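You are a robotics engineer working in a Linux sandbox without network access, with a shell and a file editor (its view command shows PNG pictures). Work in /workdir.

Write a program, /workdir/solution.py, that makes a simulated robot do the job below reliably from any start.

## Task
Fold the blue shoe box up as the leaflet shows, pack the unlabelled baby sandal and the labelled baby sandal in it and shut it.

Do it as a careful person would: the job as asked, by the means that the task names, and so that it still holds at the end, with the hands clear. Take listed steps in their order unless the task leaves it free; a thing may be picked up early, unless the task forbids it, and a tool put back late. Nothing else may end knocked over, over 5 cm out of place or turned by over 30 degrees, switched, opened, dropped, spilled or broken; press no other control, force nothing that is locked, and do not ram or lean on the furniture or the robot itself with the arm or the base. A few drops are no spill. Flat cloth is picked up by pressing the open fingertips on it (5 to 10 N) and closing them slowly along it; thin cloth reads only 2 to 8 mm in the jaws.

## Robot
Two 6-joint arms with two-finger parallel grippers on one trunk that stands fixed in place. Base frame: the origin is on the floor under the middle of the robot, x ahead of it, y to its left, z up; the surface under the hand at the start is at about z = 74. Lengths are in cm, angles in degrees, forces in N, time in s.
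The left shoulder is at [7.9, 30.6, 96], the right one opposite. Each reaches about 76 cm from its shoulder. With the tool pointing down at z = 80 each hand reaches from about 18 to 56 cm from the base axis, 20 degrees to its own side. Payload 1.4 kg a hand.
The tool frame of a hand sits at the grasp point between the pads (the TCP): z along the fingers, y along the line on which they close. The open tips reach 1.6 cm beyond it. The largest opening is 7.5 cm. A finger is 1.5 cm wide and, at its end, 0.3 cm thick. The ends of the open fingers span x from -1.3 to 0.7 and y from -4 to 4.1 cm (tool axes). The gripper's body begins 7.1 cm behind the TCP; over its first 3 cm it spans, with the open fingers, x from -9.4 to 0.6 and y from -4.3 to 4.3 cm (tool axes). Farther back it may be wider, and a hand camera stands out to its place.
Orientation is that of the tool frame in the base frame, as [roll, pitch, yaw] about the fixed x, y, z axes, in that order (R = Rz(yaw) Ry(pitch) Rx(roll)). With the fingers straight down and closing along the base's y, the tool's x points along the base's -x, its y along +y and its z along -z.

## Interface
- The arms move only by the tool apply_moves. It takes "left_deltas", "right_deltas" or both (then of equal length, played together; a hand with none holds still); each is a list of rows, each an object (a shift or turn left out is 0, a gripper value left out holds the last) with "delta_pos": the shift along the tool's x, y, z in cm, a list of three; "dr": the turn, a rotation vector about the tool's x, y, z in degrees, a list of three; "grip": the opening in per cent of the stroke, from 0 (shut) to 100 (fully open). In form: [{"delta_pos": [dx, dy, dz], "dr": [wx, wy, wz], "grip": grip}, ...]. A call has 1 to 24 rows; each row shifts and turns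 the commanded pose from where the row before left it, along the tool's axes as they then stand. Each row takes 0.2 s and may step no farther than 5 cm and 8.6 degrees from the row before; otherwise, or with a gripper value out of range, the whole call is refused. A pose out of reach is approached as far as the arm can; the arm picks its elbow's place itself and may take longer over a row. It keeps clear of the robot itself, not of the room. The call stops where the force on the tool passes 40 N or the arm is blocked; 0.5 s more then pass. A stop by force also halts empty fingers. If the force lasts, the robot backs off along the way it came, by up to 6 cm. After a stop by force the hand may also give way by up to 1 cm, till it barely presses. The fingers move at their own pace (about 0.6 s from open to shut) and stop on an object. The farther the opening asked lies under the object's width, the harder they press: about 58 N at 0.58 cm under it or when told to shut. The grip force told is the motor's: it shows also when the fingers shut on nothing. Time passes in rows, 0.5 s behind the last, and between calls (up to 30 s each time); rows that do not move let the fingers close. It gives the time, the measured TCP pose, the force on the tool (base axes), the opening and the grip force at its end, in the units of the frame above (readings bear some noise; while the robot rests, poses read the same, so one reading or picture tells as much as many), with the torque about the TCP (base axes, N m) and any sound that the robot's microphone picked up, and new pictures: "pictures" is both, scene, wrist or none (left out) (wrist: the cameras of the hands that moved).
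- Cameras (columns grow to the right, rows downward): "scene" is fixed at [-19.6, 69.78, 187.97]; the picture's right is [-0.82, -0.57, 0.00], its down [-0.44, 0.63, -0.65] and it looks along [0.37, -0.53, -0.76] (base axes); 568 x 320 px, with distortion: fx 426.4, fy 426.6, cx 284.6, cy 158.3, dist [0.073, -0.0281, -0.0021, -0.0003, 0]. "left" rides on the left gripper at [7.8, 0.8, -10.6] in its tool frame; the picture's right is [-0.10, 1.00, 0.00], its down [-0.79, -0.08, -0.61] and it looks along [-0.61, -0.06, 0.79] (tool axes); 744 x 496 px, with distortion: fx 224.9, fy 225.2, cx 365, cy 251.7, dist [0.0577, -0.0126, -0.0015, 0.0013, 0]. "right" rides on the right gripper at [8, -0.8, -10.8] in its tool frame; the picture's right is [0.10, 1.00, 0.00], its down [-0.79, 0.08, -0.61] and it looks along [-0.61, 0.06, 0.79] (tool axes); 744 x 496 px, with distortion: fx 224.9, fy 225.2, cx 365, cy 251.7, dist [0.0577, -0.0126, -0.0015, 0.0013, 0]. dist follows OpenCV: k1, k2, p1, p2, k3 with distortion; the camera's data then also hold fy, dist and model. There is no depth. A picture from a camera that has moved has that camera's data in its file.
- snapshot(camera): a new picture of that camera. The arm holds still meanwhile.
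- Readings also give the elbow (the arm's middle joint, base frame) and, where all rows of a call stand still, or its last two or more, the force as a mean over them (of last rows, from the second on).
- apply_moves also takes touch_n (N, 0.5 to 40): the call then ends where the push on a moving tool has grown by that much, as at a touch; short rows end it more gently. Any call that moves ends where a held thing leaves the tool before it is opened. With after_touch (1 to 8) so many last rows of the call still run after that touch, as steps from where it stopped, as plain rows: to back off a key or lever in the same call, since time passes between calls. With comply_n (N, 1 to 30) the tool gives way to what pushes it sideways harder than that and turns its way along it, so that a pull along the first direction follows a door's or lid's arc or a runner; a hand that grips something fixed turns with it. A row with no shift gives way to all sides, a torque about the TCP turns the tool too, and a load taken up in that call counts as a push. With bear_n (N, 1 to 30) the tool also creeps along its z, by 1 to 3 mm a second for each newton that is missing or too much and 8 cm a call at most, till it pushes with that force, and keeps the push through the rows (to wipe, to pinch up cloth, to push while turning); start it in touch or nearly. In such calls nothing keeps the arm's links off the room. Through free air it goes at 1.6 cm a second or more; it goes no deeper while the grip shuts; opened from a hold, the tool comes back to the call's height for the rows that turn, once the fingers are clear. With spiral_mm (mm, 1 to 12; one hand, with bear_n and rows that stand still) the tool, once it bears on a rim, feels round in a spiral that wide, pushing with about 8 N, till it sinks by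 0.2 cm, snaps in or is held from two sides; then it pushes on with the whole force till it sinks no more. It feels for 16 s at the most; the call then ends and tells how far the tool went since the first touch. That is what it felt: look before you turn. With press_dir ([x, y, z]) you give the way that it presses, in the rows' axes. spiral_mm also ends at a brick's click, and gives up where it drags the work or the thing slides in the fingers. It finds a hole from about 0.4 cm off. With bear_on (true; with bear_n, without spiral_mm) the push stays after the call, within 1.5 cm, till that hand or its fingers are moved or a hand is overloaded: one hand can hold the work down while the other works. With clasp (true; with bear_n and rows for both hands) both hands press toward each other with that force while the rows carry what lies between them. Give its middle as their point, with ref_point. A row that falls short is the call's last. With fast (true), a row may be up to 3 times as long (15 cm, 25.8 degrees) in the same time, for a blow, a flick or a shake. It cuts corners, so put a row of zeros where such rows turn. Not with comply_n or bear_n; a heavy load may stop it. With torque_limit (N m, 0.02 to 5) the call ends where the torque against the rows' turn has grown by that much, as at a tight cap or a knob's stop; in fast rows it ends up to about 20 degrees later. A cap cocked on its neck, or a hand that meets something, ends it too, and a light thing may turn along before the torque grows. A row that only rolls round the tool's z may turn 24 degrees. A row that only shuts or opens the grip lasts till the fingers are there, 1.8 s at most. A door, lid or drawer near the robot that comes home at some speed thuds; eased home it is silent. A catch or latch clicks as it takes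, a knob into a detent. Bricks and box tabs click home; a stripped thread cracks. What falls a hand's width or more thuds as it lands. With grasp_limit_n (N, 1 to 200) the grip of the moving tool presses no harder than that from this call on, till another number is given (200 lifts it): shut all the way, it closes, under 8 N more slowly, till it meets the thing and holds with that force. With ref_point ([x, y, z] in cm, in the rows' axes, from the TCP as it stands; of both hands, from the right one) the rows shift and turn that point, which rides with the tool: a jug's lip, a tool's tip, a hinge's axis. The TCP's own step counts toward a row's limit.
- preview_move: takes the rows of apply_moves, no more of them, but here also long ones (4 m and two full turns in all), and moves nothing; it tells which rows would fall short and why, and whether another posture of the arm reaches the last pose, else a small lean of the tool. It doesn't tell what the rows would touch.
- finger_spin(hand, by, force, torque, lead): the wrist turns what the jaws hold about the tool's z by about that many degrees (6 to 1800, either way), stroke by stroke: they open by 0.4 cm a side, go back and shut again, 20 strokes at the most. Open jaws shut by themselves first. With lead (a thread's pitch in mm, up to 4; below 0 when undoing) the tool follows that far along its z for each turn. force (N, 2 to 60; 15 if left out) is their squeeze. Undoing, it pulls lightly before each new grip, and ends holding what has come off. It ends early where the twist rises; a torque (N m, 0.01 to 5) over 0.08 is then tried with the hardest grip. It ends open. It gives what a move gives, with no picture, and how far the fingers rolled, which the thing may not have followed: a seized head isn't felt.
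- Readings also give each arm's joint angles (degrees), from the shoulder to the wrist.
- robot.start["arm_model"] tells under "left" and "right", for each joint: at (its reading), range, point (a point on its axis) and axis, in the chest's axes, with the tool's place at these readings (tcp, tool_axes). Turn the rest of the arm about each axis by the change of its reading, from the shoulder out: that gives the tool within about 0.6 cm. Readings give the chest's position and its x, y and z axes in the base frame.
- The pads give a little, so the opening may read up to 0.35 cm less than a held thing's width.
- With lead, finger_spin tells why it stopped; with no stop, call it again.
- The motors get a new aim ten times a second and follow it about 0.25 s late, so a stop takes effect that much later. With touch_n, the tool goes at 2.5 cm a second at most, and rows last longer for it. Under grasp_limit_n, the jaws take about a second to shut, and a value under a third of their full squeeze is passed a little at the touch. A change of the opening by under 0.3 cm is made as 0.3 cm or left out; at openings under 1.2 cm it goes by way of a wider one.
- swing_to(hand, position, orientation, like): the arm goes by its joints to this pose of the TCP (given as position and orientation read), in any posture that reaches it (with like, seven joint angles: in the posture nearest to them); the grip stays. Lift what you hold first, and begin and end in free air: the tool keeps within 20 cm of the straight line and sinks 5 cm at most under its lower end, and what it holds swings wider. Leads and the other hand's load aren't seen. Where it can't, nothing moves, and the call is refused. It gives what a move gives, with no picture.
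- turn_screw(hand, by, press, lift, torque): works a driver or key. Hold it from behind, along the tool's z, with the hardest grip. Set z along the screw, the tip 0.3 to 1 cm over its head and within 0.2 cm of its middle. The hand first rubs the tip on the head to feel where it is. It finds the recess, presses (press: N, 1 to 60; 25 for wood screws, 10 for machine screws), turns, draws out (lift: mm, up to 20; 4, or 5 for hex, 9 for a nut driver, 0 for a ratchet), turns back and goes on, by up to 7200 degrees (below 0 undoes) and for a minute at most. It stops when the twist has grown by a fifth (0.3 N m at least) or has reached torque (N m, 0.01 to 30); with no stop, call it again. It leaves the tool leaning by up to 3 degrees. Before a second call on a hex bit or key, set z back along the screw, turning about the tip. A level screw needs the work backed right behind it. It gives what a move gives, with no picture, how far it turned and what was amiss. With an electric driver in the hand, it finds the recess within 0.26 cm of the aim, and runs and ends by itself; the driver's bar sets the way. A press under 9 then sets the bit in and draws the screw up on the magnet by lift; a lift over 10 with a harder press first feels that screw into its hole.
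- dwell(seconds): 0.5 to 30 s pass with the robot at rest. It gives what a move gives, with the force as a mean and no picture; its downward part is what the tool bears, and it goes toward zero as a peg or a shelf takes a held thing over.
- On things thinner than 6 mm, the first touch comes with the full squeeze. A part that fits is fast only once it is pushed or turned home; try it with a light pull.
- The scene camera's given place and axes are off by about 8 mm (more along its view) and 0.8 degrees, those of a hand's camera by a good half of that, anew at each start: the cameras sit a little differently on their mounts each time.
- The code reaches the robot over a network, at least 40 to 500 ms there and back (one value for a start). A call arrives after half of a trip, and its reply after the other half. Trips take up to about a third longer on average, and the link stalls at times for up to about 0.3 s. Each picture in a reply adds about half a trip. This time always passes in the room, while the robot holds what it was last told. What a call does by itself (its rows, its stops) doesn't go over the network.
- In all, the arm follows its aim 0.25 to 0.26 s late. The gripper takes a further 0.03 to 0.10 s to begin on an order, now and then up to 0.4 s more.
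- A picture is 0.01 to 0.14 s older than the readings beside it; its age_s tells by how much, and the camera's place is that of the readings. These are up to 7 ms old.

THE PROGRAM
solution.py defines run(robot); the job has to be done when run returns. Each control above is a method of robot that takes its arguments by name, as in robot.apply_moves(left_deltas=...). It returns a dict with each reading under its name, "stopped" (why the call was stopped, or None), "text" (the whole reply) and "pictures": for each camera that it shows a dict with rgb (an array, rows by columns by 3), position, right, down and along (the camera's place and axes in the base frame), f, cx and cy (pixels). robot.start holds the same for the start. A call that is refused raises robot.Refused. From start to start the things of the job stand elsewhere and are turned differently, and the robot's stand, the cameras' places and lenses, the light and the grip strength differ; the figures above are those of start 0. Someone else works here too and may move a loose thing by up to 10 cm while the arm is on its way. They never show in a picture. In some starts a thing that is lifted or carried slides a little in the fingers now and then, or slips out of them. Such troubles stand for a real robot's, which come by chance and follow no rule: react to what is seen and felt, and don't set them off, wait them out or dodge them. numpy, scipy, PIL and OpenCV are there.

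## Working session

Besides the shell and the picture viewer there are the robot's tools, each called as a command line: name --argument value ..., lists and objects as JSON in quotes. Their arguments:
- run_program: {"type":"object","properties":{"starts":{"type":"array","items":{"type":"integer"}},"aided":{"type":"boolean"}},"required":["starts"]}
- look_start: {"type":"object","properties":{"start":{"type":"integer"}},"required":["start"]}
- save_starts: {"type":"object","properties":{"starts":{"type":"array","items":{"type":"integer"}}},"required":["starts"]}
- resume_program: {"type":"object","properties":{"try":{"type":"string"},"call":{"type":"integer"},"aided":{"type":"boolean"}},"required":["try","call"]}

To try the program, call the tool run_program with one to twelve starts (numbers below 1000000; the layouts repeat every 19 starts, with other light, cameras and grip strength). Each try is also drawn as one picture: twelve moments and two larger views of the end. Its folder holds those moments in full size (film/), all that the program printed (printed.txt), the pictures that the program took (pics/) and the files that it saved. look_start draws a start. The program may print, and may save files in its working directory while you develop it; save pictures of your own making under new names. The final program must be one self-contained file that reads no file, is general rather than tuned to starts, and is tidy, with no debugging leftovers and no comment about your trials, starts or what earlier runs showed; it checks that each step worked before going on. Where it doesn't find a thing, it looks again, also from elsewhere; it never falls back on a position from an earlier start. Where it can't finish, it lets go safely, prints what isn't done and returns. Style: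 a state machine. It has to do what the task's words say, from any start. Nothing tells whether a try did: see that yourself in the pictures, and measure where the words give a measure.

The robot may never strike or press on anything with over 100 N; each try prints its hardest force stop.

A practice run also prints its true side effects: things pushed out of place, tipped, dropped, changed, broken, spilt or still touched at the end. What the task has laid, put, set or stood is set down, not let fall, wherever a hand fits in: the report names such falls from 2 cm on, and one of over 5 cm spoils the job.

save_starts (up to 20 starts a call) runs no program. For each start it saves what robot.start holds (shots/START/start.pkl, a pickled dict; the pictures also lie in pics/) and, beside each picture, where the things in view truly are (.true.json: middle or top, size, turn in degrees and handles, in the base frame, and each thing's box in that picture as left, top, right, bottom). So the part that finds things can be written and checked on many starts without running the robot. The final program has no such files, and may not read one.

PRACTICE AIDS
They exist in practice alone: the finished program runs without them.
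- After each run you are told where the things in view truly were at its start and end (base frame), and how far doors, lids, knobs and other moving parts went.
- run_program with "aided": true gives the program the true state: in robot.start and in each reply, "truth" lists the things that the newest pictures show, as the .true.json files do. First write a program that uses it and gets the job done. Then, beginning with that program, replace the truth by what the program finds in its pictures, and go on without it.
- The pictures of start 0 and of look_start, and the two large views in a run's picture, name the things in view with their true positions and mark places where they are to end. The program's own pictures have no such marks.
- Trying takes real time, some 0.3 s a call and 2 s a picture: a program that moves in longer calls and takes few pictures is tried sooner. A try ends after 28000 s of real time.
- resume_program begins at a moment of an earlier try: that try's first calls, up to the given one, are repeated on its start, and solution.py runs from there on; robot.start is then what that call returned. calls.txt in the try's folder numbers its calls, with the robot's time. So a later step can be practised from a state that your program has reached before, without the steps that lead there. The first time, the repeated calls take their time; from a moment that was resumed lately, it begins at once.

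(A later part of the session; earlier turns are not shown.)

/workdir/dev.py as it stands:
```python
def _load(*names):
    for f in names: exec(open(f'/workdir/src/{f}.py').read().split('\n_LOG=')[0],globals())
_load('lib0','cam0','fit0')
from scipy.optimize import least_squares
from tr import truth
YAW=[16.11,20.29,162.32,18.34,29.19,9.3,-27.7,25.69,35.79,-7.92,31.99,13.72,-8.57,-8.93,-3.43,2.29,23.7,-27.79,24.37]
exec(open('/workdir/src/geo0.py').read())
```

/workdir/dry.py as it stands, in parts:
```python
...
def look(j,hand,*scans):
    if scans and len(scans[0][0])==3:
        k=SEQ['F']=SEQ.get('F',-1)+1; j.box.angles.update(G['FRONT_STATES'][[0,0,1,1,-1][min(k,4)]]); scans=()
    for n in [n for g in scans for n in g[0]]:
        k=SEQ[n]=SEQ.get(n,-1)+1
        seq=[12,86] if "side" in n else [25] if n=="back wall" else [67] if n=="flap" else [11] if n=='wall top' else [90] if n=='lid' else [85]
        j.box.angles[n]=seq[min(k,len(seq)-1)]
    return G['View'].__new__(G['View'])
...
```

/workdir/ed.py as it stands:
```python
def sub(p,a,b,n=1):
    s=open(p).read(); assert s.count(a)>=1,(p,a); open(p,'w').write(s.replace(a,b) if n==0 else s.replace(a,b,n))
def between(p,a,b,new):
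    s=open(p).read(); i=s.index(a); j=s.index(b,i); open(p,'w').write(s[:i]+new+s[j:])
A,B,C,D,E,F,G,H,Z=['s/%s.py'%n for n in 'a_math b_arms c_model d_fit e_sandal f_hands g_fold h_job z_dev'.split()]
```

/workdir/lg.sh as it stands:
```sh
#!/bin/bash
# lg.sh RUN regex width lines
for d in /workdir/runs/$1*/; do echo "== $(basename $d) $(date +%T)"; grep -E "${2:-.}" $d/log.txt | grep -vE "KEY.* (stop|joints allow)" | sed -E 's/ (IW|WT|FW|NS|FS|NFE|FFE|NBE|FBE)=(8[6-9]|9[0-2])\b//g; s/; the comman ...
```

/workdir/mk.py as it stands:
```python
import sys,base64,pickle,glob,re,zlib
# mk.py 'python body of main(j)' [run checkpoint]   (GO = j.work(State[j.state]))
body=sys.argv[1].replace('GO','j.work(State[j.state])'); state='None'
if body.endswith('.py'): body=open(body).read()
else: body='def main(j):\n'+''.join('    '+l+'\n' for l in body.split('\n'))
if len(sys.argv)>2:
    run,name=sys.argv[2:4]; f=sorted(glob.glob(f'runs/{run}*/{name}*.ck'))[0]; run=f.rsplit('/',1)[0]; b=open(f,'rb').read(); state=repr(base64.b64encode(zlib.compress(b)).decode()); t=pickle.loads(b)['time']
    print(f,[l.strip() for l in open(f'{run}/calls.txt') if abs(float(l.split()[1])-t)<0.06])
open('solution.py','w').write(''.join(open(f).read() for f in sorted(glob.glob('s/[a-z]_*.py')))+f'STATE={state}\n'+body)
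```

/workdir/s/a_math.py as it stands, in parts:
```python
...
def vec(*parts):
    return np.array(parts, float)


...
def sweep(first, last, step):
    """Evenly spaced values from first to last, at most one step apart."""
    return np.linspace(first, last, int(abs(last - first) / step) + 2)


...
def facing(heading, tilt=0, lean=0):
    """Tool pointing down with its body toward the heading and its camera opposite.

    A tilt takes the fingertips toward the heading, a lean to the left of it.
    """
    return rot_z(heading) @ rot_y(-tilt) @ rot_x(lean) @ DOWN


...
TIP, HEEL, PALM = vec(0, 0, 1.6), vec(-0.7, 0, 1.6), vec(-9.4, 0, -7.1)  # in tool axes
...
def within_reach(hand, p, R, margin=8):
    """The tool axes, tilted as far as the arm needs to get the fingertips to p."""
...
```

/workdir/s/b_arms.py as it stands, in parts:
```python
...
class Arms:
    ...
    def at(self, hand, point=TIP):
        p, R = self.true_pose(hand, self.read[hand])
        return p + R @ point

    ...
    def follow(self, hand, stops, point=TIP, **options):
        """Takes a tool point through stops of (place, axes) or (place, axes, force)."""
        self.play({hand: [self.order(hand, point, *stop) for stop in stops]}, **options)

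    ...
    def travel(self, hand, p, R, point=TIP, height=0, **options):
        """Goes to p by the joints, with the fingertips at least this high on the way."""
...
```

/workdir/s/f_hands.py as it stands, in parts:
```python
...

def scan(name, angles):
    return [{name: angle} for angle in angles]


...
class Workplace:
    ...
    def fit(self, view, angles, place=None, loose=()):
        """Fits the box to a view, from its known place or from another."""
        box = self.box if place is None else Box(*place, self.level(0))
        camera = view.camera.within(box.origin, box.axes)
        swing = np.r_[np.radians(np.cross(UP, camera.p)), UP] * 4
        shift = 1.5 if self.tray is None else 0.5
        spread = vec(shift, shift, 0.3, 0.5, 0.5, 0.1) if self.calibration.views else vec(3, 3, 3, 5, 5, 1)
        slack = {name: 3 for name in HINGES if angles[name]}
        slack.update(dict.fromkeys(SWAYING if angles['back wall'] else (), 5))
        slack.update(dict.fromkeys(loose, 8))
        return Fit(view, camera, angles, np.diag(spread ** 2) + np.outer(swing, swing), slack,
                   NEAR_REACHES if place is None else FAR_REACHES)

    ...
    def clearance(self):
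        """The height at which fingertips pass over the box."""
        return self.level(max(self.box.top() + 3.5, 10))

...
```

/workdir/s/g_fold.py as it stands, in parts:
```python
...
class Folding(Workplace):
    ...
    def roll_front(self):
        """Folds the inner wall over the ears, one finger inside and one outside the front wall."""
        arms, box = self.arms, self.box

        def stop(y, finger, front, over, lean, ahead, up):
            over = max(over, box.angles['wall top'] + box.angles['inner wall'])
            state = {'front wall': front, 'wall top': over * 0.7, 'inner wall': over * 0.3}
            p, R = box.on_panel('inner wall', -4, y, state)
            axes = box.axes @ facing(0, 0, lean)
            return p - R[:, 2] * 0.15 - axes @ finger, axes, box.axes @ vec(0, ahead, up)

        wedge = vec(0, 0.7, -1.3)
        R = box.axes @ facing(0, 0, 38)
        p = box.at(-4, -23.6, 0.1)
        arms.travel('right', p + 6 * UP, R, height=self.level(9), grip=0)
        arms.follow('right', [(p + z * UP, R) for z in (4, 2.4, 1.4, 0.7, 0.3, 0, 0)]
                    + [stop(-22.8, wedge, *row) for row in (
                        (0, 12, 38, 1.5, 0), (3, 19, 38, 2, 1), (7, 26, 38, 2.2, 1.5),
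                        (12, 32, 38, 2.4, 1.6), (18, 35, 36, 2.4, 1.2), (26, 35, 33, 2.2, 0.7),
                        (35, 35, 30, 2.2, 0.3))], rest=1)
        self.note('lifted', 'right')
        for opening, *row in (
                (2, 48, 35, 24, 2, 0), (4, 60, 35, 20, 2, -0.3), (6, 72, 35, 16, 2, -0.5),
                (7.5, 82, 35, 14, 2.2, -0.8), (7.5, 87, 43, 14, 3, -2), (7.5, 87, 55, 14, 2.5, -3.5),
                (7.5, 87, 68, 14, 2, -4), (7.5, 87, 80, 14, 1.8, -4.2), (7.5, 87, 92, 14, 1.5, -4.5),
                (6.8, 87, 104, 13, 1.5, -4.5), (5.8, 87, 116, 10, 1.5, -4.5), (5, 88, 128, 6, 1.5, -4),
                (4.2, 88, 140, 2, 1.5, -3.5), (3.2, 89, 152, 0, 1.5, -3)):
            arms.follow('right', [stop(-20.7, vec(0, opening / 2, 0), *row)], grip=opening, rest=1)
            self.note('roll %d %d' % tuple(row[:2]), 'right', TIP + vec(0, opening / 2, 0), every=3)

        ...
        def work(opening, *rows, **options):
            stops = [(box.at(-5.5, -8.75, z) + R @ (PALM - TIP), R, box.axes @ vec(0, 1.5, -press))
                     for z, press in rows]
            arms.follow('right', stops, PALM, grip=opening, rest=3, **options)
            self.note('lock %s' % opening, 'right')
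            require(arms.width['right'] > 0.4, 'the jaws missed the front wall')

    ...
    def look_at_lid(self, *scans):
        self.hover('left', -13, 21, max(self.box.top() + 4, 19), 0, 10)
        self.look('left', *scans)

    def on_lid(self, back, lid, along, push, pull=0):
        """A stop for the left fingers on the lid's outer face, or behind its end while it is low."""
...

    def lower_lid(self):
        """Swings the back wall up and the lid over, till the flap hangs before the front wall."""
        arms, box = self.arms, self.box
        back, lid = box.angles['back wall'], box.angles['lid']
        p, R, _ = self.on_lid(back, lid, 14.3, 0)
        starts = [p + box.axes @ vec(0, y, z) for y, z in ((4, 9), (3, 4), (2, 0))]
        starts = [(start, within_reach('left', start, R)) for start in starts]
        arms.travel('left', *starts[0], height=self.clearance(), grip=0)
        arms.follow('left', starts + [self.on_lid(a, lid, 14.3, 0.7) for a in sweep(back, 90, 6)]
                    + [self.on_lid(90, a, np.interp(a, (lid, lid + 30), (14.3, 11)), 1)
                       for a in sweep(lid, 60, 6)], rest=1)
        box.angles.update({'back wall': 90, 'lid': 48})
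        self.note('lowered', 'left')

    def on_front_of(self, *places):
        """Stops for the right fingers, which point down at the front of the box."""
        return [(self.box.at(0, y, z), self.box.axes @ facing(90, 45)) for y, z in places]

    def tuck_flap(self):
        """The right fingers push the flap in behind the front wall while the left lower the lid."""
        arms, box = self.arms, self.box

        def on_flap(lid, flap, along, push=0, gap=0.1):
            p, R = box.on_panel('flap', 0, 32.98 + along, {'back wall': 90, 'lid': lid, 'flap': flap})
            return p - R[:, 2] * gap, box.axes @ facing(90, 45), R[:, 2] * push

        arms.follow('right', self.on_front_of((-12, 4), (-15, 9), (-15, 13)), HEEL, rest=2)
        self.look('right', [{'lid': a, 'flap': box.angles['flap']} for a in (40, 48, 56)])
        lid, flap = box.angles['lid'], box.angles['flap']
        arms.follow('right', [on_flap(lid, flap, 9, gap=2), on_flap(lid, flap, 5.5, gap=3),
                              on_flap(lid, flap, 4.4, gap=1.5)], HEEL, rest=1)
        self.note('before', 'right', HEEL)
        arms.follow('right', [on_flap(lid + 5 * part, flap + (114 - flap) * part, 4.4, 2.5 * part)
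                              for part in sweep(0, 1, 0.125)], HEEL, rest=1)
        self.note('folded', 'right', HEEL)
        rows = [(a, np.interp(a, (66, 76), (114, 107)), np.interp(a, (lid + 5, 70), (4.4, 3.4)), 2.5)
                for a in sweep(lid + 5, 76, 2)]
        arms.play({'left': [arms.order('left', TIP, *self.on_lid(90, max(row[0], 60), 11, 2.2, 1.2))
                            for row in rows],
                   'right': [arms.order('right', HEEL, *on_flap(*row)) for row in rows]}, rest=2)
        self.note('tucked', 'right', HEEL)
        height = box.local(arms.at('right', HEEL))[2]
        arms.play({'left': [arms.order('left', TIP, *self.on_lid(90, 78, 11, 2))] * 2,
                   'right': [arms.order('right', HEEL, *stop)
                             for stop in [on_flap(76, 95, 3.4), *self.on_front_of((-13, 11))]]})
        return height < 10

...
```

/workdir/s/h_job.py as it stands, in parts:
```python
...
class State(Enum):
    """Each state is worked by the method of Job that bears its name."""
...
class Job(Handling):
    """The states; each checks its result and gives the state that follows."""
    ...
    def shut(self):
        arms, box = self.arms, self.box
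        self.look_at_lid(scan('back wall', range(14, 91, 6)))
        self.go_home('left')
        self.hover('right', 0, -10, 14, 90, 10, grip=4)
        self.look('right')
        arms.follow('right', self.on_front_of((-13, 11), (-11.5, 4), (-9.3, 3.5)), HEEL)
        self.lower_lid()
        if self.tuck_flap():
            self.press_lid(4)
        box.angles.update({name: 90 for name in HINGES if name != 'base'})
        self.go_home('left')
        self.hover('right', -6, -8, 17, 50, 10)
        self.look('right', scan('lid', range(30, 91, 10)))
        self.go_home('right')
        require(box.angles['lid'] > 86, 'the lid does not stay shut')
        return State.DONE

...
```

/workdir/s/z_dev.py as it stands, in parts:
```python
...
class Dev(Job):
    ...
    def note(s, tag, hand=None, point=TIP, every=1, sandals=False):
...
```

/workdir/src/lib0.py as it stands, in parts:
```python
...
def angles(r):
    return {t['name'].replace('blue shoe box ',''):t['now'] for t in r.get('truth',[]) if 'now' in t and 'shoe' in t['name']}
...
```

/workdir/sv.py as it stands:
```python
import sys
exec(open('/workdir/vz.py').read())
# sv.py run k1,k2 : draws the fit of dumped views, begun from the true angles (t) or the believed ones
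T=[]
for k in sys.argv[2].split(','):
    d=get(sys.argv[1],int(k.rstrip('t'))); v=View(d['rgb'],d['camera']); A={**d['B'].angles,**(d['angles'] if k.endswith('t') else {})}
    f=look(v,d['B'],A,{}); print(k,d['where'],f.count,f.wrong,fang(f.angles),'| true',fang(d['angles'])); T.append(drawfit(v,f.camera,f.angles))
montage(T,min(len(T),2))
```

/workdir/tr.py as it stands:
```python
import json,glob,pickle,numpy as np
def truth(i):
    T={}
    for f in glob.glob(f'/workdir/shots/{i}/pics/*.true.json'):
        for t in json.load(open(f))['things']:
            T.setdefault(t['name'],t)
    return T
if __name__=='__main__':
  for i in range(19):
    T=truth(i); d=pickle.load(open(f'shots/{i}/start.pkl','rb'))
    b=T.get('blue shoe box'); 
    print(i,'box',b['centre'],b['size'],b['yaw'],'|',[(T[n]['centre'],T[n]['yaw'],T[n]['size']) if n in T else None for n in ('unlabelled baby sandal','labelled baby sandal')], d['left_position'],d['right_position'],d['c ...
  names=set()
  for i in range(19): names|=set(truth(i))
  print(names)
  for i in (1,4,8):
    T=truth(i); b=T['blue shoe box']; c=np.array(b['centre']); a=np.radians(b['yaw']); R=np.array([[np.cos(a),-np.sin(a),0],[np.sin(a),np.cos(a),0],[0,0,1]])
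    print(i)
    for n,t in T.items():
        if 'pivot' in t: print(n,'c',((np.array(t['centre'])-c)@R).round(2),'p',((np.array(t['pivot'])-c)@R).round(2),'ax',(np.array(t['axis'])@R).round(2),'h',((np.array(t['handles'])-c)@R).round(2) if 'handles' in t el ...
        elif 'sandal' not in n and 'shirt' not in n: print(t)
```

resume_program --try "077_start6" --call 389 --aided true

```text
start 6: the program ran to its end; ended at 1092 s after 40 calls; force stops 0; side effects: none; picture: runs/081_start6/film.png
truly, at the start (base frame, cm): blue shoe box middle [38.1, -13.6, 74.1], turned -28.0 degrees; unlabelled baby sandal middle [48.8, 32.5, 76.6], turned -41.0 degrees; blue shoe box inside top [38.2, -13.5, 74.2], turned -28.0 degrees; labelled baby sandal middle [43.8, -46.7, 76.6], turned -117.0 degrees; folded child t-shirt middle [40.1, 60.8, 79.1], turned -90.0 degrees; folded child t-shirt middle [40.3, 61.5, 77.1], turned -89.0 degrees; folded child t-shirt middle [39.1, 60.9, 75.0], turned -91.0 degrees; tape dispenser middle [-2.0, -73.0, 99.6], turned -160.0 degrees; blue shoe box inner wall middle [29.0, -30.9, 74.1], turned to -0.0 degrees (shut 90.0, open 0.0); blue shoe box left lid wing middle [40.0, 13.4, 74.1], turned to -0.0 degrees (shut 90.0, open 0.0); blue shoe box wall top middle [30.7, -27.8, 74.1], turned to -0.0 degrees (shut 90.0, open 0.0); blue shoe box front wall middle [32.4, -24.6, 74.1], turned to -0.0 degrees (shut 90.0, open 0.0); blue shoe box lid flap middle [54.8, 18.1, 74.1], turned to 0.0 degrees (shut 90.0, open 0.0); blue shoe box right front ear middle [43.2, -29.5, 74.1], turned to -0.0 degrees (shut 90.0, open 0.0); blue shoe box left front ear middle [22.1, -18.4, 74.1], turned to -0.0 degrees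 (shut 90.0, open 0.0); marker pen middle [-20.0, -65.0, 96.9], turned -70.0 degrees
truly, at the end (base frame, cm): blue shoe box middle [38.1, -10.2, 74.1], turned -27.0 degrees; unlabelled baby sandal middle [39.6, -6.0, 76.9], turned -116.0 degrees; blue shoe box inside top [38.2, -10.1, 74.2], turned -27.0 degrees; labelled baby sandal middle [36.3, -13.1, 76.9], turned -115.0 degrees; blue shoe box wall top middle [34.1, -18.1, 80.8], turned to 86.1 degrees (shut 90.0, open 0.0); folded child t-shirt middle [40.1, 60.8, 79.1], turned -90.0 degrees; blue shoe box front wall middle [34.0, -18.3, 77.5], turned to 89.6 degrees (shut 90.0, open 0.0); blue shoe box inner wall middle [34.3, -17.8, 77.5], turned to 93.3 degrees (shut 90.0, open 0.0); blue shoe box lid flap middle [34.4, -17.5, 77.3], turned to 88.3 degrees (shut 90.0, open 0.0); folded child t-shirt middle [40.3, 61.5, 77.1], turned -89.0 degrees; folded child t-shirt middle [39.1, 60.9, 75.0], turned -91.0 degrees; blue shoe box lid middle [38.3, -9.9, 80.5], turned to 91.9 degrees (shut 90.0, open 0.0); blue shoe box right lid wing middle [45.5, -13.9, 77.8], turned to 88.5 degrees (shut 90.0, open 0.0); blue shoe box right side middle [45.8, -14.1, 77.5], turned to 89.5 degrees (shut 90.0, open 0.0); blue shoe box left lid wing middle [30.7, -6.4, 77.8], turned to 88.5 degrees (shut 90.0, open 0.0); blue shoe box left side middle [30.4, -6.4, 77.5], turned to 89.6 degrees (shut 90.0, open 0.0)
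truly, parts that move: blue shoe box inner wall turns from 90 (shut) to 0 (open) degrees: -0 at the start, -0 to 93.3 on the way, 93.3 at the end; blue shoe box left lid wing turns from 90 (shut) to 0 (open) degrees: -0 at the start, -0 to 88.5 on the way, 88.5 at the end; blue shoe box wall top turns from 90 (shut) to 0 (open) degrees: -0 at the start, -0 to 86.4 on the way, 86.1 at the end; blue shoe box front wall turns from 90 (shut) to 0 (open) degrees: -0 at the start, -0 to 89.6 on the way, 89.6 at the end; blue shoe box lid flap turns from 90 (shut) to 0 (open) degrees: 0 at the start, 0 to 122.8 on the way, 88.3 at the end; blue shoe box right front ear turns from 90 (shut) to 0 (open) degrees: -0 at the start, -0 to -0 on the way, -0 at the end; blue shoe box left front ear turns from 90 (shut) to 0 (open) degrees: -0 at the start, -0 to 89.6 on the way, 89.6 at the end; blue shoe box left side turns from 90 (shut) to 0 (open) degrees: 89 at the start, 89 to 89.6 on the way, 89.6 at the end
The sandals are packed and the box is shut.
```

```bash
cd /workdir && ./lg.sh 081 'look|##|STOP|END|HALT|EXC' 170 45 | sed -E 's/ (IW|NW|FWi|FBE|NBE|WT)=-?[0-9]+//g'
```

```text
== 081_start6 11:02:21
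look 1 l 1023.2 391/14 e0.8  BW=25 | dA L=4 box (39.4 -9.0 -29.4) err (0.3 0.8 1.6)
look 2 r 1029.3 225/25 e1.0   | dA box (39.2 -9.7 -29.3) err (0.1 0.1 1.7)
## lowered 1043.7 l (-4.4 1.4 13.4) lag (0.4 -1.9 -1.2) w 0.0 (38.8 -10.3 -29.0 0.0) FL=66 L=50 BW=89
look 3 r 1045.7 226/28 e0.9  L=55 FL=65 | dA FL=10 box (38.3 -10.4 -26.9) err (0.0 0.4 1.1)
## before 1048.1 r (-0.2 -9.7 15.9) lag (0.2 0.1 0) w 3.99 (38.3 -10.8 -28.0 0.0) FL=55 L=54 BW=90
## row 0 L(-4.3 1.5 12.7) 1049.2 r (0 -9.0 14.9) lag (0.0 0.1 -0.2) w 3.99 (38.3 -10.8 -28.0 0.0) FL=63 L=54 BW=90
## row 1 L(-4.2 1.5 12.7) 1050.3 r (0.0 -8.8 14.4) lag (0 0.0 -0.4) w 3.99 (38.3 -10.8 -28.0 0.0) FL=68 L=54 BW=90
## row 2 L(-4.2 1.5 12.6) 1051.3 r (0.0 -8.6 13.9) lag (-0.1 0.1 -0.3) w 3.99 (38.3 -10.8 -28.0 0.0) FL=73 L=54 BW=90
## row 3 L(-4.3 1.5 12.7) 1052.3 r (0 -8.2 13.4) lag (-0.1 0 -0.3) w 3.99 (38.3 -10.8 -28.0 0.0) FL=78 L=54 BW=90
## row 4 L(-4.3 1.5 12.7) 1053.4 r (0 -7.9 13.0) lag (0 0.0 -0.3) w 3.99 (38.3 -10.8 -28.0 0.0) FL=83 L=54 BW=90
## row 5 L(-4.3 1.5 12.6) 1054.4 r (0 -7.6 12.6) lag (0.0 0.0 -0.2) w 3.99 (38.3 -10.8 -28.0 0.0) FL=89 L=54 BW=90
## row 6 L(-4.3 1.5 12.6) 1055.4 r (0 -7.2 12.4) lag (0.0 0.1 -0.2) w 3.99 (38.3 -10.8 -28.0 0.0) FL=95 L=55 BW=90
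## row 7 L(-4.3 1.5 12.6) 1056.5 r (0 -6.8 12.1) lag (0.1 0.2 -0.2) w 3.99 (38.3 -10.8 -28.0 0.0) FL=100 L=55 BW=90
## row 8 L(-4.3 1.4 12.6) 1057.5 r (0 -6.3 11.8) lag (0.2 0.2 0.0) w 3.99 (38.3 -10.8 -28.0 0.0) FL=106 L=56 BW=89
## row 9 L(-4.3 1.4 12.6) 1058.6 r (0 -5.9 11.7) lag (0.2 0.4 0.1) w 3.99 (38.3 -10.8 -28.0 0.0) FL=111 L=56 BW=89
## folded 1058.6 r (0 -5.9 11.7) lag (0.2 0.4 0.1) w 3.99 (38.3 -10.8 -28.0 0.0) FL=111 L=56 BW=89
## row 0 L(-4.5 0.1 11.4) 1059.7 r (0 -6.1 11.5) lag (0.2 0.5 0.3) w 3.99 (38.0 -10.8 -27.0 0.0) FL=123 L=64 BW=90
## row 1 L(-4.6 0.1 11.2) 1060.7 r (-0.1 -6.2 11.0) lag (0.3 0.6 0.5) w 3.99 (38.0 -10.8 -27.0 0.0) FL=120 L=66 BW=90
## row 2 L(-4.6 -0.1 10.9) 1061.7 r (-0.2 -6.4 10.6) lag (0.5 0.8 0.6) w 3.99 (37.9 -10.7 -27.0 0.0) FL=119 L=67 BW=90
## row 3 L(-4.6 -0.2 10.7) 1063.0 r (-0.1 -6.6 10.3) lag (0.4 0.9 0.6) w 3.99 (37.9 -10.7 -27.0 0.0) FL=118 L=69 BW=90
## row 4 L(-4.7 -0.3 10.4) 1064.2 r (-0.2 -6.8 9.9) lag (0.5 0.9 0.7) w 3.99 (37.9 -10.7 -27.0 0.0) FL=116 L=70 BW=90
## row 5 L(-4.6 -0.4 10.4) 1065.2 r (-0.2 -6.8 9.7) lag (0.5 0.8 0.6) w 3.99 (37.9 -10.7 -27.0 0.0) FL=115 L=71 BW=90
## row 6 L(-4.7 -0.8 9.9) 1066.4 r (-0.3 -7.1 9.3) lag (0.6 0.8 0.6) w 3.99 (37.9 -10.7 -27.0 0.0) FL=111 L=76 BW=88
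## row 7 L(-4.7 -0.9 9.5) 1067.4 r (-0.2 -7.2 8.9) lag (0.5 0.8 0.5) w 3.99 (38.1 -10.4 -27.0 0.0) FL=99 L=80 BW=87
## row 8 L(-4.8 -1.0 9.0) 1068.5 r (-0.4 -7.3 8.3) lag (0.7 0.8 0.6) w 3.99 (38.1 -10.3 -27.0 0.0) FL=94 L=83 BW=88
## row 9 L(-4.8 -1.0 8.6) 1069.5 r (-0.4 -7.3 7.8) lag (0.7 0.7 0.6) w 3.99 (38.1 -10.2 -27.0 0.0) FL=94 L=84 BW=88
## tucked 1069.5 r (-0.4 -7.3 7.8) lag (0.7 0.7 0.6) w 3.99 (38.1 -10.2 -27.0 0.0) FL=94 L=84 BW=88
## pressed 1079.4 l (-5.0 -1.1 6.6) lag (0.6 -0.1 -1.0) w 0.0 (38.1 -10.2 -27.0 0.0) FL=87 L=93 BW=89
look 4 r 1088.2 453/30 e0.8  L=88 | dA  box (38.4 -9.7 -24.7) err (0.3 0.5 2.3)
END 1091.4 40 calls 0 troubles FL=88 L=92 BW=90
```

```bash
cd /workdir && python3 sv.py 081 3,3t && ls runs/081_start6/film | head -20 && grep -n "f1up\|def arm_skin" -A0 dev.py | head; sed -n '/def gripper_points/,/^def /p' dev.py | head -30
```

```text
3 look:992<tuck_flap:1421<shut:1812 225 28 FW=92 WT=93 IW=94 BW=91 L=50 FL=71 NS=90 NW=86 NFE=83 NBE=92 FS=90 FWi=87 FFE=82 FBE=90 | true IW=93 NW=88 WT=86 FW=90 FL=55 FFE=90 NFE=90 L=53 NBE=90 FS=90 NS=89 BW=90 FBE=90 FWi=88
3t look:992<tuck_flap:1421<shut:1812 227 21 FW=91 WT=90 IW=98 BW=87 L=58 FL=56 NS=90 NW=90 NFE=82 NBE=90 FS=89 FWi=89 FFE=82 FBE=90 | true IW=93 NW=88 WT=86 FW=90 FL=55 FFE=90 NFE=90 L=53 NBE=90 FS=90 NS=89 BW=90 FBE=90 FWi=88
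00_1017s.png
01_1017s.png
02_1017s.png
03_1071s.png
04_1071s.png
05_1071s.png
06_1071s.png
07_1071s.png
08_1071s.png
09_1092s.png
10_1092s.png
11_1092s.png
```

View /workdir/v/a.png

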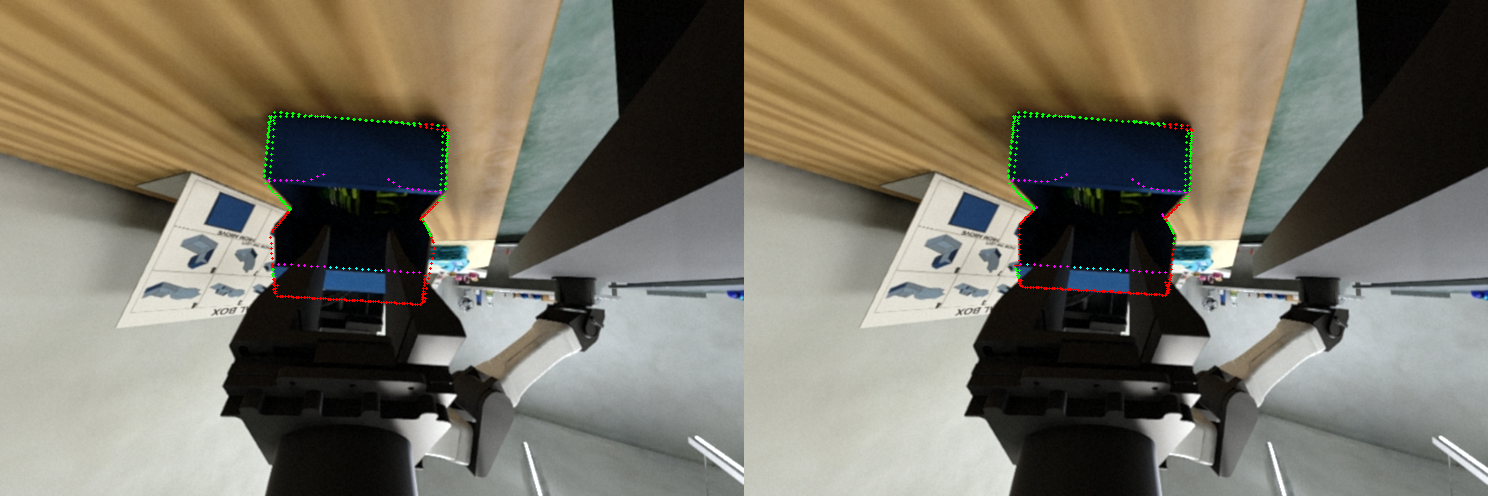

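```bash
cd /workdir && cat > e1.py <<'EOF'
from ed import *
between(G,"    def lower_lid(self):","    def tuck_flap(",'''    def on_front_of(self, *places):
        """Stops for the right fingers, which point down at the front of the box."""
        return [(self.box.at(0, y, z), self.box.axes @ facing(90, 45)) for y, z in places]

    def lower_lid(self):
        """Swings the back wall up and the lid half over, while the right fingers stop the box."""
        arms, box = self.arms, self.box
        back, lid = box.angles['back wall'], box.angles['lid']

        def over(first, last):
            return [self.on_lid(90, a, np.interp(a, (lid, lid + 30), (14.3, 11)), 1)
                    for a in sweep(first, last, 6)]

        arms.follow('right', self.on_front_of((-13, 11), (-11.5, 4), (-9.3, 3.5)), HEEL)
        p, R, _ = self.on_lid(back, lid, 14.3, 0)
        starts = [p + box.axes @ vec(0, y, z) for y, z in ((4, 9), (3, 4), (2, 0))]
        starts = [(start, within_reach('left', start, R)) for start in starts]
        arms.travel('left', *starts[0], height=self.clearance(), grip=0)
        arms.follow('left', starts + [self.on_lid(a, lid, 14.3, 0.7) for a in sweep(back, 90, 6)]
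                    + over(lid, max(lid, 38)), rest=1)
        self.note('half', 'left')
        arms.follow('right', self.on_front_of((-13, 4), (-16, 6), (-17, 13), (-16, 22)), HEEL)
        arms.follow('left', over(max(lid, 38), 58), rest=2)
        box.angles.update({'back wall': 90, 'lid': 52})
        self.note('lowered', 'left')

''')
sub(G,"""        arms.follow('right', self.on_front_of((-12, 4), (-15, 9), (-15, 13)), HEEL, rest=2)
        self.look('right', [{'lid': a, 'flap': box.angles['flap']} for a in (40, 48, 56)])
""","""        self.look('right', [{'lid': a, 'flap': box.angles['flap']} for a in (44, 52, 60)])
""")
sub(G,"""[on_flap(lid, flap, 9, gap=2), on_flap(lid, flap, 5.5, gap=3),
                              on_flap(lid, flap, 4.4, gap=1.5)], HEEL, rest=1)""","""[on_flap(lid, flap, 4.4, gap=gap) for gap in (4, 1.5)], HEEL, rest=1)""")
sub(G,"11, 2.2, 1.2))","11, 1.8, 1))")
sub(H,"""        arms.follow('right', self.on_front_of((-13, 11), (-11.5, 4), (-9.3, 3.5)), HEEL)
        self.lower_lid()""","""        self.lower_lid()""")
sub(H,"""        arms, box = self.arms, self.box
        self.look_at_lid(scan('back wall', range(14, 91, 6)))
""","""        box = self.box
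        self.look_at_lid(*OPEN_LID)
""")
sub(H,"""        self.look('right', scan('lid', range(30, 91, 10)))
""","""        self.look('right', [dict(zip(LID_PANELS, angles)) for angles in LID_STATES])
""")
sub(F,"""

def scan(name""","""LID_PANELS = 'back wall', 'lid', 'flap'
LID_STATES = [(90, 90, 90), (90, 80, 90), (90, 68, 60)] + [
    (back, lid, 60) for back in range(25, 91, 13) for lid in (35, 50)]
OPEN_LID = [[{'back wall': back, 'lid': lid} for back in range(16, 91, 9) for lid in (3, 25, 47)]]


def scan(name""")
EOF
python3 e1.py; grep -c "def on_front_of" s/g_fold.py; python3 mk.py 'j.limit=2; GO' 077_start6 shut16; python3 dry.py 6 | tail -5
```

```text
1
runs/077_start6/shut16.ck ['389 1020.4 s apply_moves']
lower_lid:1420 < shut:1820 | card 0.1 ('left', 'cyl')
tuck_flap:1436 < shut:1821 | card 0.1 ('right', 'f2up') low z=74.7
tuck_flap:1441 < shut:1821 | card 0.1 ('right', 'f1up') low z=75.1
The sandals are packed and the box is shut.
dry ok 19 calls 49 s
```

resume_program --try "077_start6" --call 389 --aided true

```text
start 6: the program ran to its end; ended at 1122 s after 46 calls; force stops 0; side effects: bx box lid is still touched; picture: runs/082_start6/film.png
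truly, at the start (base frame, cm): blue shoe box middle [38.1, -13.6, 74.1], turned -28.0 degrees; unlabelled baby sandal middle [48.8, 32.5, 76.6], turned -41.0 degrees; blue shoe box inside top [38.2, -13.5, 74.2], turned -28.0 degrees; labelled baby sandal middle [43.8, -46.7, 76.6], turned -117.0 degrees; folded child t-shirt middle [40.1, 60.8, 79.1], turned -90.0 degrees; folded child t-shirt middle [40.3, 61.5, 77.1], turned -89.0 degrees; folded child t-shirt middle [39.1, 60.9, 75.0], turned -91.0 degrees; tape dispenser middle [-2.0, -73.0, 99.6], turned -160.0 degrees; blue shoe box inner wall middle [29.0, -30.9, 74.1], turned to -0.0 degrees (shut 90.0, open 0.0); blue shoe box left lid wing middle [40.0, 13.4, 74.1], turned to -0.0 degrees (shut 90.0, open 0.0); blue shoe box wall top middle [30.7, -27.8, 74.1], turned to -0.0 degrees (shut 90.0, open 0.0); blue shoe box front wall middle [32.4, -24.6, 74.1], turned to -0.0 degrees (shut 90.0, open 0.0); blue shoe box lid flap middle [54.8, 18.1, 74.1], turned to 0.0 degrees (shut 90.0, open 0.0); blue shoe box right front ear middle [43.2, -29.5, 74.1], turned to -0.0 degrees (shut 90.0, open 0.0); blue shoe box left front ear middle [22.1, -18.4, 74.1], turned to -0.0 degrees (shut 90.0, open 0.0); marker pen middle [-20.0, -65.0, 96.9], turned -70.0 degrees
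truly, at the end (base frame, cm): blue shoe box middle [36.4, -17.4, 74.1], turned -14.0 degrees; unlabelled baby sandal middle [37.0, -12.6, 76.9], turned -105.0 degrees; blue shoe box inside top [36.4, -17.2, 74.2], turned -14.0 degrees; labelled baby sandal middle [35.2, -20.3, 76.9], turned -104.0 degrees; blue shoe box lid middle [38.0, -11.0, 87.8], turned to 49.0 degrees (shut 90.0, open 0.0); blue shoe box left lid wing middle [29.2, -11.3, 86.8], turned to 85.8 degrees (shut 90.0, open 0.0); blue shoe box lid flap middle [36.2, -18.1, 94.7], turned to 67.6 degrees (shut 90.0, open 0.0); blue shoe box left back ear middle [32.9, -7.7, 77.5], turned to 94.8 degrees (shut 90.0, open 0.0); blue shoe box right lid wing middle [45.5, -15.5, 86.8], turned to 85.9 degrees (shut 90.0, open 0.0); blue shoe box back wall middle [38.8, -7.6, 77.3], turned to 72.4 degrees (shut 90.0, open 0.0); blue shoe box left side middle [27.9, -15.2, 77.5], turned to 89.1 degrees (shut 90.0, open 0.0); blue shoe box right back ear middle [44.0, -10.4, 77.5], turned to 92.6 degrees (shut 90.0, open 0.0); blue shoe box wall top middle [34.2, -25.9, 80.8], turned to 88.3 degrees (shut 90.0, open 0.0); blue shoe box right side middle [44.7, -19.5, 77.5], turned to 89.4 degrees (shut 90.0, open 0.0); blue shoe box front wall middle [34.1, -26.2, 77.5], turned to 89.6 degrees (shut 90.0, open 0.0); blue shoe box inner wall middle [34.3, -25.6, 77.5], turned to 91.1 degrees (shut 90.0, open 0.0)
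truly, parts that move: blue shoe box inner wall turns from 90 (shut) to 0 (open) degrees: -0 at the start, -0 to 93.3 on the way, 91.1 at the end; blue shoe box left lid wing turns from 90 (shut) to 0 (open) degrees: -0 at the start, -0 to 88 on the way, 85.8 at the end; blue shoe box wall top turns from 90 (shut) to 0 (open) degrees: -0 at the start, -0 to 88.6 on the way, 88.3 at the end; blue shoe box front wall turns from 90 (shut) to 0 (open) degrees: -0 at the start, -0 to 90.4 on the way, 89.6 at the end; blue shoe box lid flap turns from 90 (shut) to 0 (open) degrees: 0 at the start, 0 to 98.4 on the way, 67.6 at the end; blue shoe box right front ear turns from 90 (shut) to 0 (open) degrees: -0 at the start, -0 to -0 on the way, -0 at the end; blue shoe box left front ear turns from 90 (shut) to 0 (open) degrees: -0 at the start, -0 to 89.6 on the way, 89.6 at the end; blue shoe box left side turns from 90 (shut) to 0 (open) degrees: 89 at the start, 89 to 89.1 on the way, 89.1 at the end
shutting the lid: the lid does not stay shut
shutting the lid: the box is not where it was
```

```bash
cd /workdir && ./lg.sh 082 'look|##|STOP|END|HALT|EXC' 170 45 | sed -E 's/ (IW|NW|FWi|FBE|NBE|WT)=-?[0-9]+//g'; cat > x3.py <<'EOF'
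def main(j):
    tuck = Job.tuck_flap
    def bad(s):
        Job.tuck_flap = tuck
        s.arms.follow('left', [s.on_lid(90, a, 11, 2) for a in (62, 68, 74)])
        return True
    Job.tuck_flap = bad
    j.limit = 3
    j.work(State.SHUT)
EOF
python3 mk.py x3.py 077_start6 shut16
```

```text
== 082_start6 11:08:38
look 1 l 1023.2 392/14 e0.8  BW=25 | dA box (39.4 -9.0 -29.4) err (0.3 0.8 1.6)
look 2 r 1029.8 225/25 e1.0   | dA box (39.2 -9.6 -29.2) err (0.1 0.2 1.8)
## half 1043.3 l (-4.4 2.7 15.0) lag (0.4 -0.5 0.5) w 0.0 (38.8 -10.3 -29.0 0.0) FL=68 L=38 BW=90
## lowered 1047.6 l (-4.6 0.3 12.0) lag (0.6 -0.6 0.6) w 0.0 (38.7 -10.4 -29.0 0.0) FL=68 L=59 BW=90
look 3 r 1047.6 287/39 e0.8  L=71 FL=61 | dA FL=-7 L=11 box (38.7 -10.0 -27.3) err (0.0 0.4 1.7)
## before 1050.2 r (-0.1 -11.3 10.9) lag (0.1 -0.2 -0.3) w 3.99 (38.7 -10.4 -29.0 0.0) FL=68 L=59 BW=90
## folded 1053.3 r (0.2 -6.8 7.4) lag (0.3 0.9 0.2) w 3.99 (39.1 -9.4 -27.0 0.0) FL=95 L=61 BW=90
## tucked 1055.0 r (0.1 -7.2 7.6) lag (0.2 0.6 0.8) w 3.99 (39.0 -9.6 -27.0 0.0) FL=98 L=70 BW=90
## pressed 1064.8 l (-4.4 0.0 10.1) lag (0 -1.3 -4.5) w 0.0 (38.9 -9.7 -27.0 0.0) FL=98 L=70 BW=90
look 4 r 1073.7 398/70 e0.9  BW=99 L=81 FL=90 | dA FL=22 L=41 BW=54 box (38.8 -9.7 -25.0) err (0.2 0.5 2.0)
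## TROUBLE SHUT: the lid does not stay shut 1077.2 (38.6 -10.2 -27.0 0.0) FL=69 L=40 BW=46
look 5 r 1090.4 329/60 e0.8  1.21(40.0 -10.0 -24.0) 1.19(40.0 -10.0 -30.0) 1.08(40.0 -10.0 72.0) | dA FL=29 L=16 FS=12 NS=-4 BW=-17 box (39.5 -10.3 -25.2) er
look 6 l 1098.5 351/42 e0.8  BW=45 L=42 | dA FL=22 box (38.9 -9.2 -25.3) err (0.3 1.0 1.7)
look 7 r 1106.3 224/34 e1.0   | dA FL=22 box (38.7 -10.0 -24.9) err (0.1 0.2 2.1)
## half 1117.1 l (-4.0 1.6 20.3) lag (0 -2.0 -2.8) w 0.0 (38.5 -10.9 -26.0 5.0) FL=68 L=50 BW=71
## lowered 1121.2 l (-3.9 -1.4 14.6) lag (-0.2 -0.1 -1.3) w 0.0 (36.4 -17.4 -14.0 0.0) FL=68 L=49 BW=72
look 8 r 1121.2 163/210 e1.1 BAD L=33 FL=88 | dA FL=21 L=-16 BW=18 (36.4 -17.4 -14.0 0.0)
## TROUBLE SHUT: the box is not where it was 1121.2 (36.4 -17.4 -14.0 0.0) FL=68 L=49 BW=72
   at require:23 < look:1008 < tuck_flap:1432 < shut:1821 < work:1864
HALT 1121.2 FL=68 L=49 BW=72
runs/077_start6/shut16.ck ['389 1020.4 s apply_moves']
```

resume_program --try "077_start6" --call 389 --aided true

```text
start 6: the program ran to its end; ended at 1218 s after 85 calls; force stops 0; side effects: none; picture: runs/083_start6/film.png
truly, at the start (base frame, cm): blue shoe box middle [38.1, -13.6, 74.1], turned -28.0 degrees; unlabelled baby sandal middle [48.8, 32.5, 76.6], turned -41.0 degrees; blue shoe box inside top [38.2, -13.5, 74.2], turned -28.0 degrees; labelled baby sandal middle [43.8, -46.7, 76.6], turned -117.0 degrees; folded child t-shirt middle [40.1, 60.8, 79.1], turned -90.0 degrees; folded child t-shirt middle [40.3, 61.5, 77.1], turned -89.0 degrees; folded child t-shirt middle [39.1, 60.9, 75.0], turned -91.0 degrees; tape dispenser middle [-2.0, -73.0, 99.6], turned -160.0 degrees; blue shoe box inner wall middle [29.0, -30.9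, 74.1], turned to -0.0 degrees (shut 90.0, open 0.0); blue shoe box left lid wing middle [40.0, 13.4, 74.1], turned to -0.0 degrees (shut 90.0, open 0.0); blue shoe box wall top middle [30.7, -27.8, 74.1], turned to -0.0 degrees (shut 90.0, open 0.0); blue shoe box front wall middle [32.4, -24.6, 74.1], turned to -0.0 degrees (shut 90.0, open 0.0); blue shoe box lid flap middle [54.8, 18.1, 74.1], turned to 0.0 degrees (shut 90.0, open 0.0); blue shoe box right front ear middle [43.2, -29.5, 74.1], turned to -0.0 degrees (shut 90.0, open 0.0); blue shoe box left front ear middle [22.1, -18.4, 74.1], turned to -0.0 degrees (shut 90.0, open 0.0); marker pen middle [-20.0, -65.0, 96.9], turned -70.0 degrees
truly, at the end (base frame, cm): blue shoe box middle [43.0, -1.2, 74.1], turned -27.0 degrees; unlabelled baby sandal middle [44.5, 3.0, 76.9], turned -116.0 degrees; labelled baby sandal middle [41.2, -4.2, 76.9], turned -115.0 degrees; folded child t-shirt middle [40.1, 60.8, 79.1], turned -90.0 degrees; folded child t-shirt middle [40.3, 61.5, 77.1], turned -89.0 degrees; folded child t-shirt middle [39.1, 60.9, 75.0], turned -91.0 degrees; blue shoe box lid flap middle [39.2, -8.8, 89.2], turned to 21.5 degrees (shut 90.0, open 0.0); blue shoe box left back ear middle [41.8, 9.3, 77.5], turned to 89.4 degrees (shut 90.0, open 0.0); blue shoe box wall top middle [39.1, -9.0, 80.8], turned to 84.8 degrees (shut 90.0, open 0.0); blue shoe box front wall middle [39.0, -9.3, 77.5], turned to 89.6 degrees (shut 90.0, open 0.0); blue shoe box inner wall middle [39.2, -8.7, 77.5], turned to 94.6 degrees (shut 90.0, open 0.0); blue shoe box left lid wing middle [35.7, 2.8, 82.7], turned to 87.9 degrees (shut 90.0, open 0.0); blue shoe box back wall middle [47.2, 7.2, 77.5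], turned to 85.9 degrees (shut 90.0, open 0.0); blue shoe box left side middle [35.3, 2.7, 77.5], turned to 89.2 degrees (shut 90.0, open 0.0); blue shoe box lid middle [43.9, 0.6, 84.8], turned to 66.0 degrees (shut 90.0, open 0.0); blue shoe box right lid wing middle [50.6, -4.6, 82.7], turned to 88.1 degrees (shut 90.0, open 0.0)
truly, parts that move: blue shoe box inner wall turns from 90 (shut) to 0 (open) degrees: -0 at the start, -0 to 94.6 on the way, 94.6 at the end; blue shoe box left lid wing turns from 90 (shut) to 0 (open) degrees: -0 at the start, -0 to 88.4 on the way, 87.9 at the end; blue shoe box wall top turns from 90 (shut) to 0 (open) degrees: -0 at the start, -0 to 86.4 on the way, 84.8 at the end; blue shoe box front wall turns from 90 (shut) to 0 (open) degrees: -0 at the start, -0 to 90 on the way, 89.6 at the end; blue shoe box lid flap turns from 90 (shut) to 0 (open) degrees: 0 at the start, -2 to 85.1 on the way, 21.5 at the end; blue shoe box right front ear turns from 90 (shut) to 0 (open) degrees: -0 at the start, -0 to -0 on the way, -0 at the end; blue shoe box left front ear turns from 90 (shut) to 0 (open) degrees: -0 at the start, -0 to 89.6 on the way, 89.6 at the end; blue shoe box left side turns from 90 (shut) to 0 (open) degrees: 89 at the start, 89 to 89.2 on the way, 89.2 at the end
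shutting the lid: the lid does not stay shut
shutting the lid: the lid does not stay shut
The sandals are packed and the box is shut.
```

```bash
cd /workdir && ./lg.sh 083 'look|##|STOP|END|HALT|EXC' 170 45 | sed -E 's/ (IW|NW|FWi|FBE|NBE|WT)=-?[0-9]+//g'
```

```text
== 083_start6 11:15:45
look 1 l 1023.2 392/14 e0.8  BW=25 | dA box (39.4 -9.0 -29.4) err (0.3 0.8 1.6)
look 2 r 1030.0 225/25 e1.0   | dA box (39.2 -9.7 -29.3) err (0.1 0.1 1.7)
## half 1043.5 l (-4.5 2.7 14.7) lag (0.4 -0.5 0.8) w 0.0 (38.8 -10.4 -29.0 0.0) FL=68 L=39 BW=90
## lowered 1048.0 l (-4.7 0.3 11.6) lag (0.6 -0.5 1.0) w 0.0 (38.6 -10.6 -29.0 0.0) FL=68 L=61 BW=90
## pressed 1057.9 l (-4.7 -0.9 7.3) lag (0.3 -0.4 -1.7) w 0.0 (38.6 -10.6 -29.0 0.0) FL=34 L=87 BW=90
look 3 r 1066.9 324/42 e0.7  BW=93 L=59 FL=55 | dA BW=8 box (38.7 -10.1 -26.8) err (0.1 0.5 2.2)
## TROUBLE SHUT: the lid does not stay shut 1070.3 (38.6 -10.6 -29.0 0.0) FL=53 L=61 BW=85
look 4 r 1084.1 348/14 e0.7  1.58(40.0 -12.0 -36.0) 1.57(40.0 -12.0 -30.0) 1.46(40.0 -12.0 60.0) | dA FW=7 L=32 BW=-29 box (38.3 -12.7 -26.9) err (-0.3 -2.1 2.
look 5 l 1093.6 332/37 e0.8  BW=87 L=59 | dA  box (39.1 -9.6 -26.9) err (0.5 1.0 2.1)
look 6 r 1101.2 276/39 e0.7   | dA  box (38.6 -10.2 -27.0) err (0.0 0.3 2.0)
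## half 1111.4 l (-3.8 -4.1 11.2) lag (-0.3 -0.5 -0.7) w 0.0 (38.6 -10.5 -28.0 0.0) FL=78 L=75 BW=89
## lowered 1115.7 l (-4.0 -3.3 14.4) lag (-0.1 0.2 -0.1) w 0.0 (38.6 -10.5 -28.0 0.0) FL=66 L=73 BW=87
look 7 r 1115.7 434/20 e0.8  L=74 FL=68 | dA  box (38.8 -9.7 -26.8) err (0.2 0.8 1.2)
## before 1118.2 r (0 -11.3 9.3) lag (0.0 -0.2 -0.3) w 3.99 (38.6 -10.5 -28.0 0.0) FL=66 L=73 BW=87
## folded 1121.4 r (0.2 -6.0 6.7) lag (0.2 0.2 0.0) w 3.99 (40.3 -7.6 -28.0 0.0) FL=85 L=74 BW=87
## tucked 1123.5 r (0.2 -6.5 8.2) lag (0.2 0 0.2) w 3.99 (40.4 -7.2 -28.0 0.0) FL=54 L=85 BW=88
## pressed 1133.2 l (-4.2 -2.0 7.5) lag (-0.2 0.8 -1.9) w 0.0 (40.5 -7.2 -28.0 0.0) FL=19 L=89 BW=89
look 8 r 1142.1 372/78 e0.7  BW=94 L=81 FL=81 | dA FL=42 L=17 BW=8 box (40.2 -6.8 -26.6) err (-0.3 0.4 1.4)
## TROUBLE SHUT: the lid does not stay shut 1145.4 (40.5 -7.2 -28.0 0.0) FL=39 L=64 BW=86
look 9 r 1158.1 359/56 e0.7  1.54(42.0 -8.0 -36.0) 1.54(42.0 -8.0 72.0) 1.54(42.0 -8.0 72.0) | dA FL=42 L=25 BW=-26 box (40.2 -9.0 -26.5) err (-0.3 -1.8 1.5)
look 10 l 1166.9 322/48 e0.9  BW=87 L=52 | dA FL=42 L=-12 box (40.5 -6.0 -26.2) err (0.0 1.2 1.8)
look 11 r 1174.2 237/54 e0.8   | dA FL=33 L=-12 box (40.5 -6.7 -26.5) err (0.1 0.4 1.5)
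## half 1183.8 l (-4.0 -3.0 14.6) lag (0 0.0 -0.2) w 0.0 (40.8 -6.2 -28.0 0.0) FL=60 L=66 BW=86
## lowered 1187.5 l (-4.0 -3.0 14.6) lag (0 0.0 -0.3) w 0.0 (40.8 -6.2 -28.0 0.0) FL=53 L=66 BW=86
look 12 r 1187.5 312/30 e0.9  L=75 FL=55 | dA L=9 BW=4 box (40.7 -5.9 -26.5) err (-0.1 0.3 1.5)
## before 1190.1 r (0.0 -11.8 9.8) lag (0 -0.1 -0.3) w 3.99 (40.8 -6.2 -28.0 0.0) FL=53 L=66 BW=86
## folded 1193.2 r (-0.1 -6.8 5.7) lag (0.5 1.2 0.9) w 3.99 (41.6 -4.6 -27.0 0.0) FL=80 L=68 BW=86
## tucked 1195.2 r (-0.1 -7.2 7.5) lag (0.5 0.8 1.0) w 3.99 (43.0 -1.2 -27.0 0.0) FL=-2 L=84 BW=88
## pressed 1205.2 l (-4.2 -1.7 7.3) lag (-0.2 0.4 -1.6) w 0.0 (43.0 -1.2 -27.0 0.0) FL=5 L=91 BW=88
look 13 r 1213.9 354/80 e0.7  BW=94 L=88 FL=84 | dA FL=62 L=22 BW=8 box (42.6 -0.8 -25.0) err (-0.4 0.4 2.0)
END 1217.5 85 calls 2 troubles FL=22 L=66 BW=86
```

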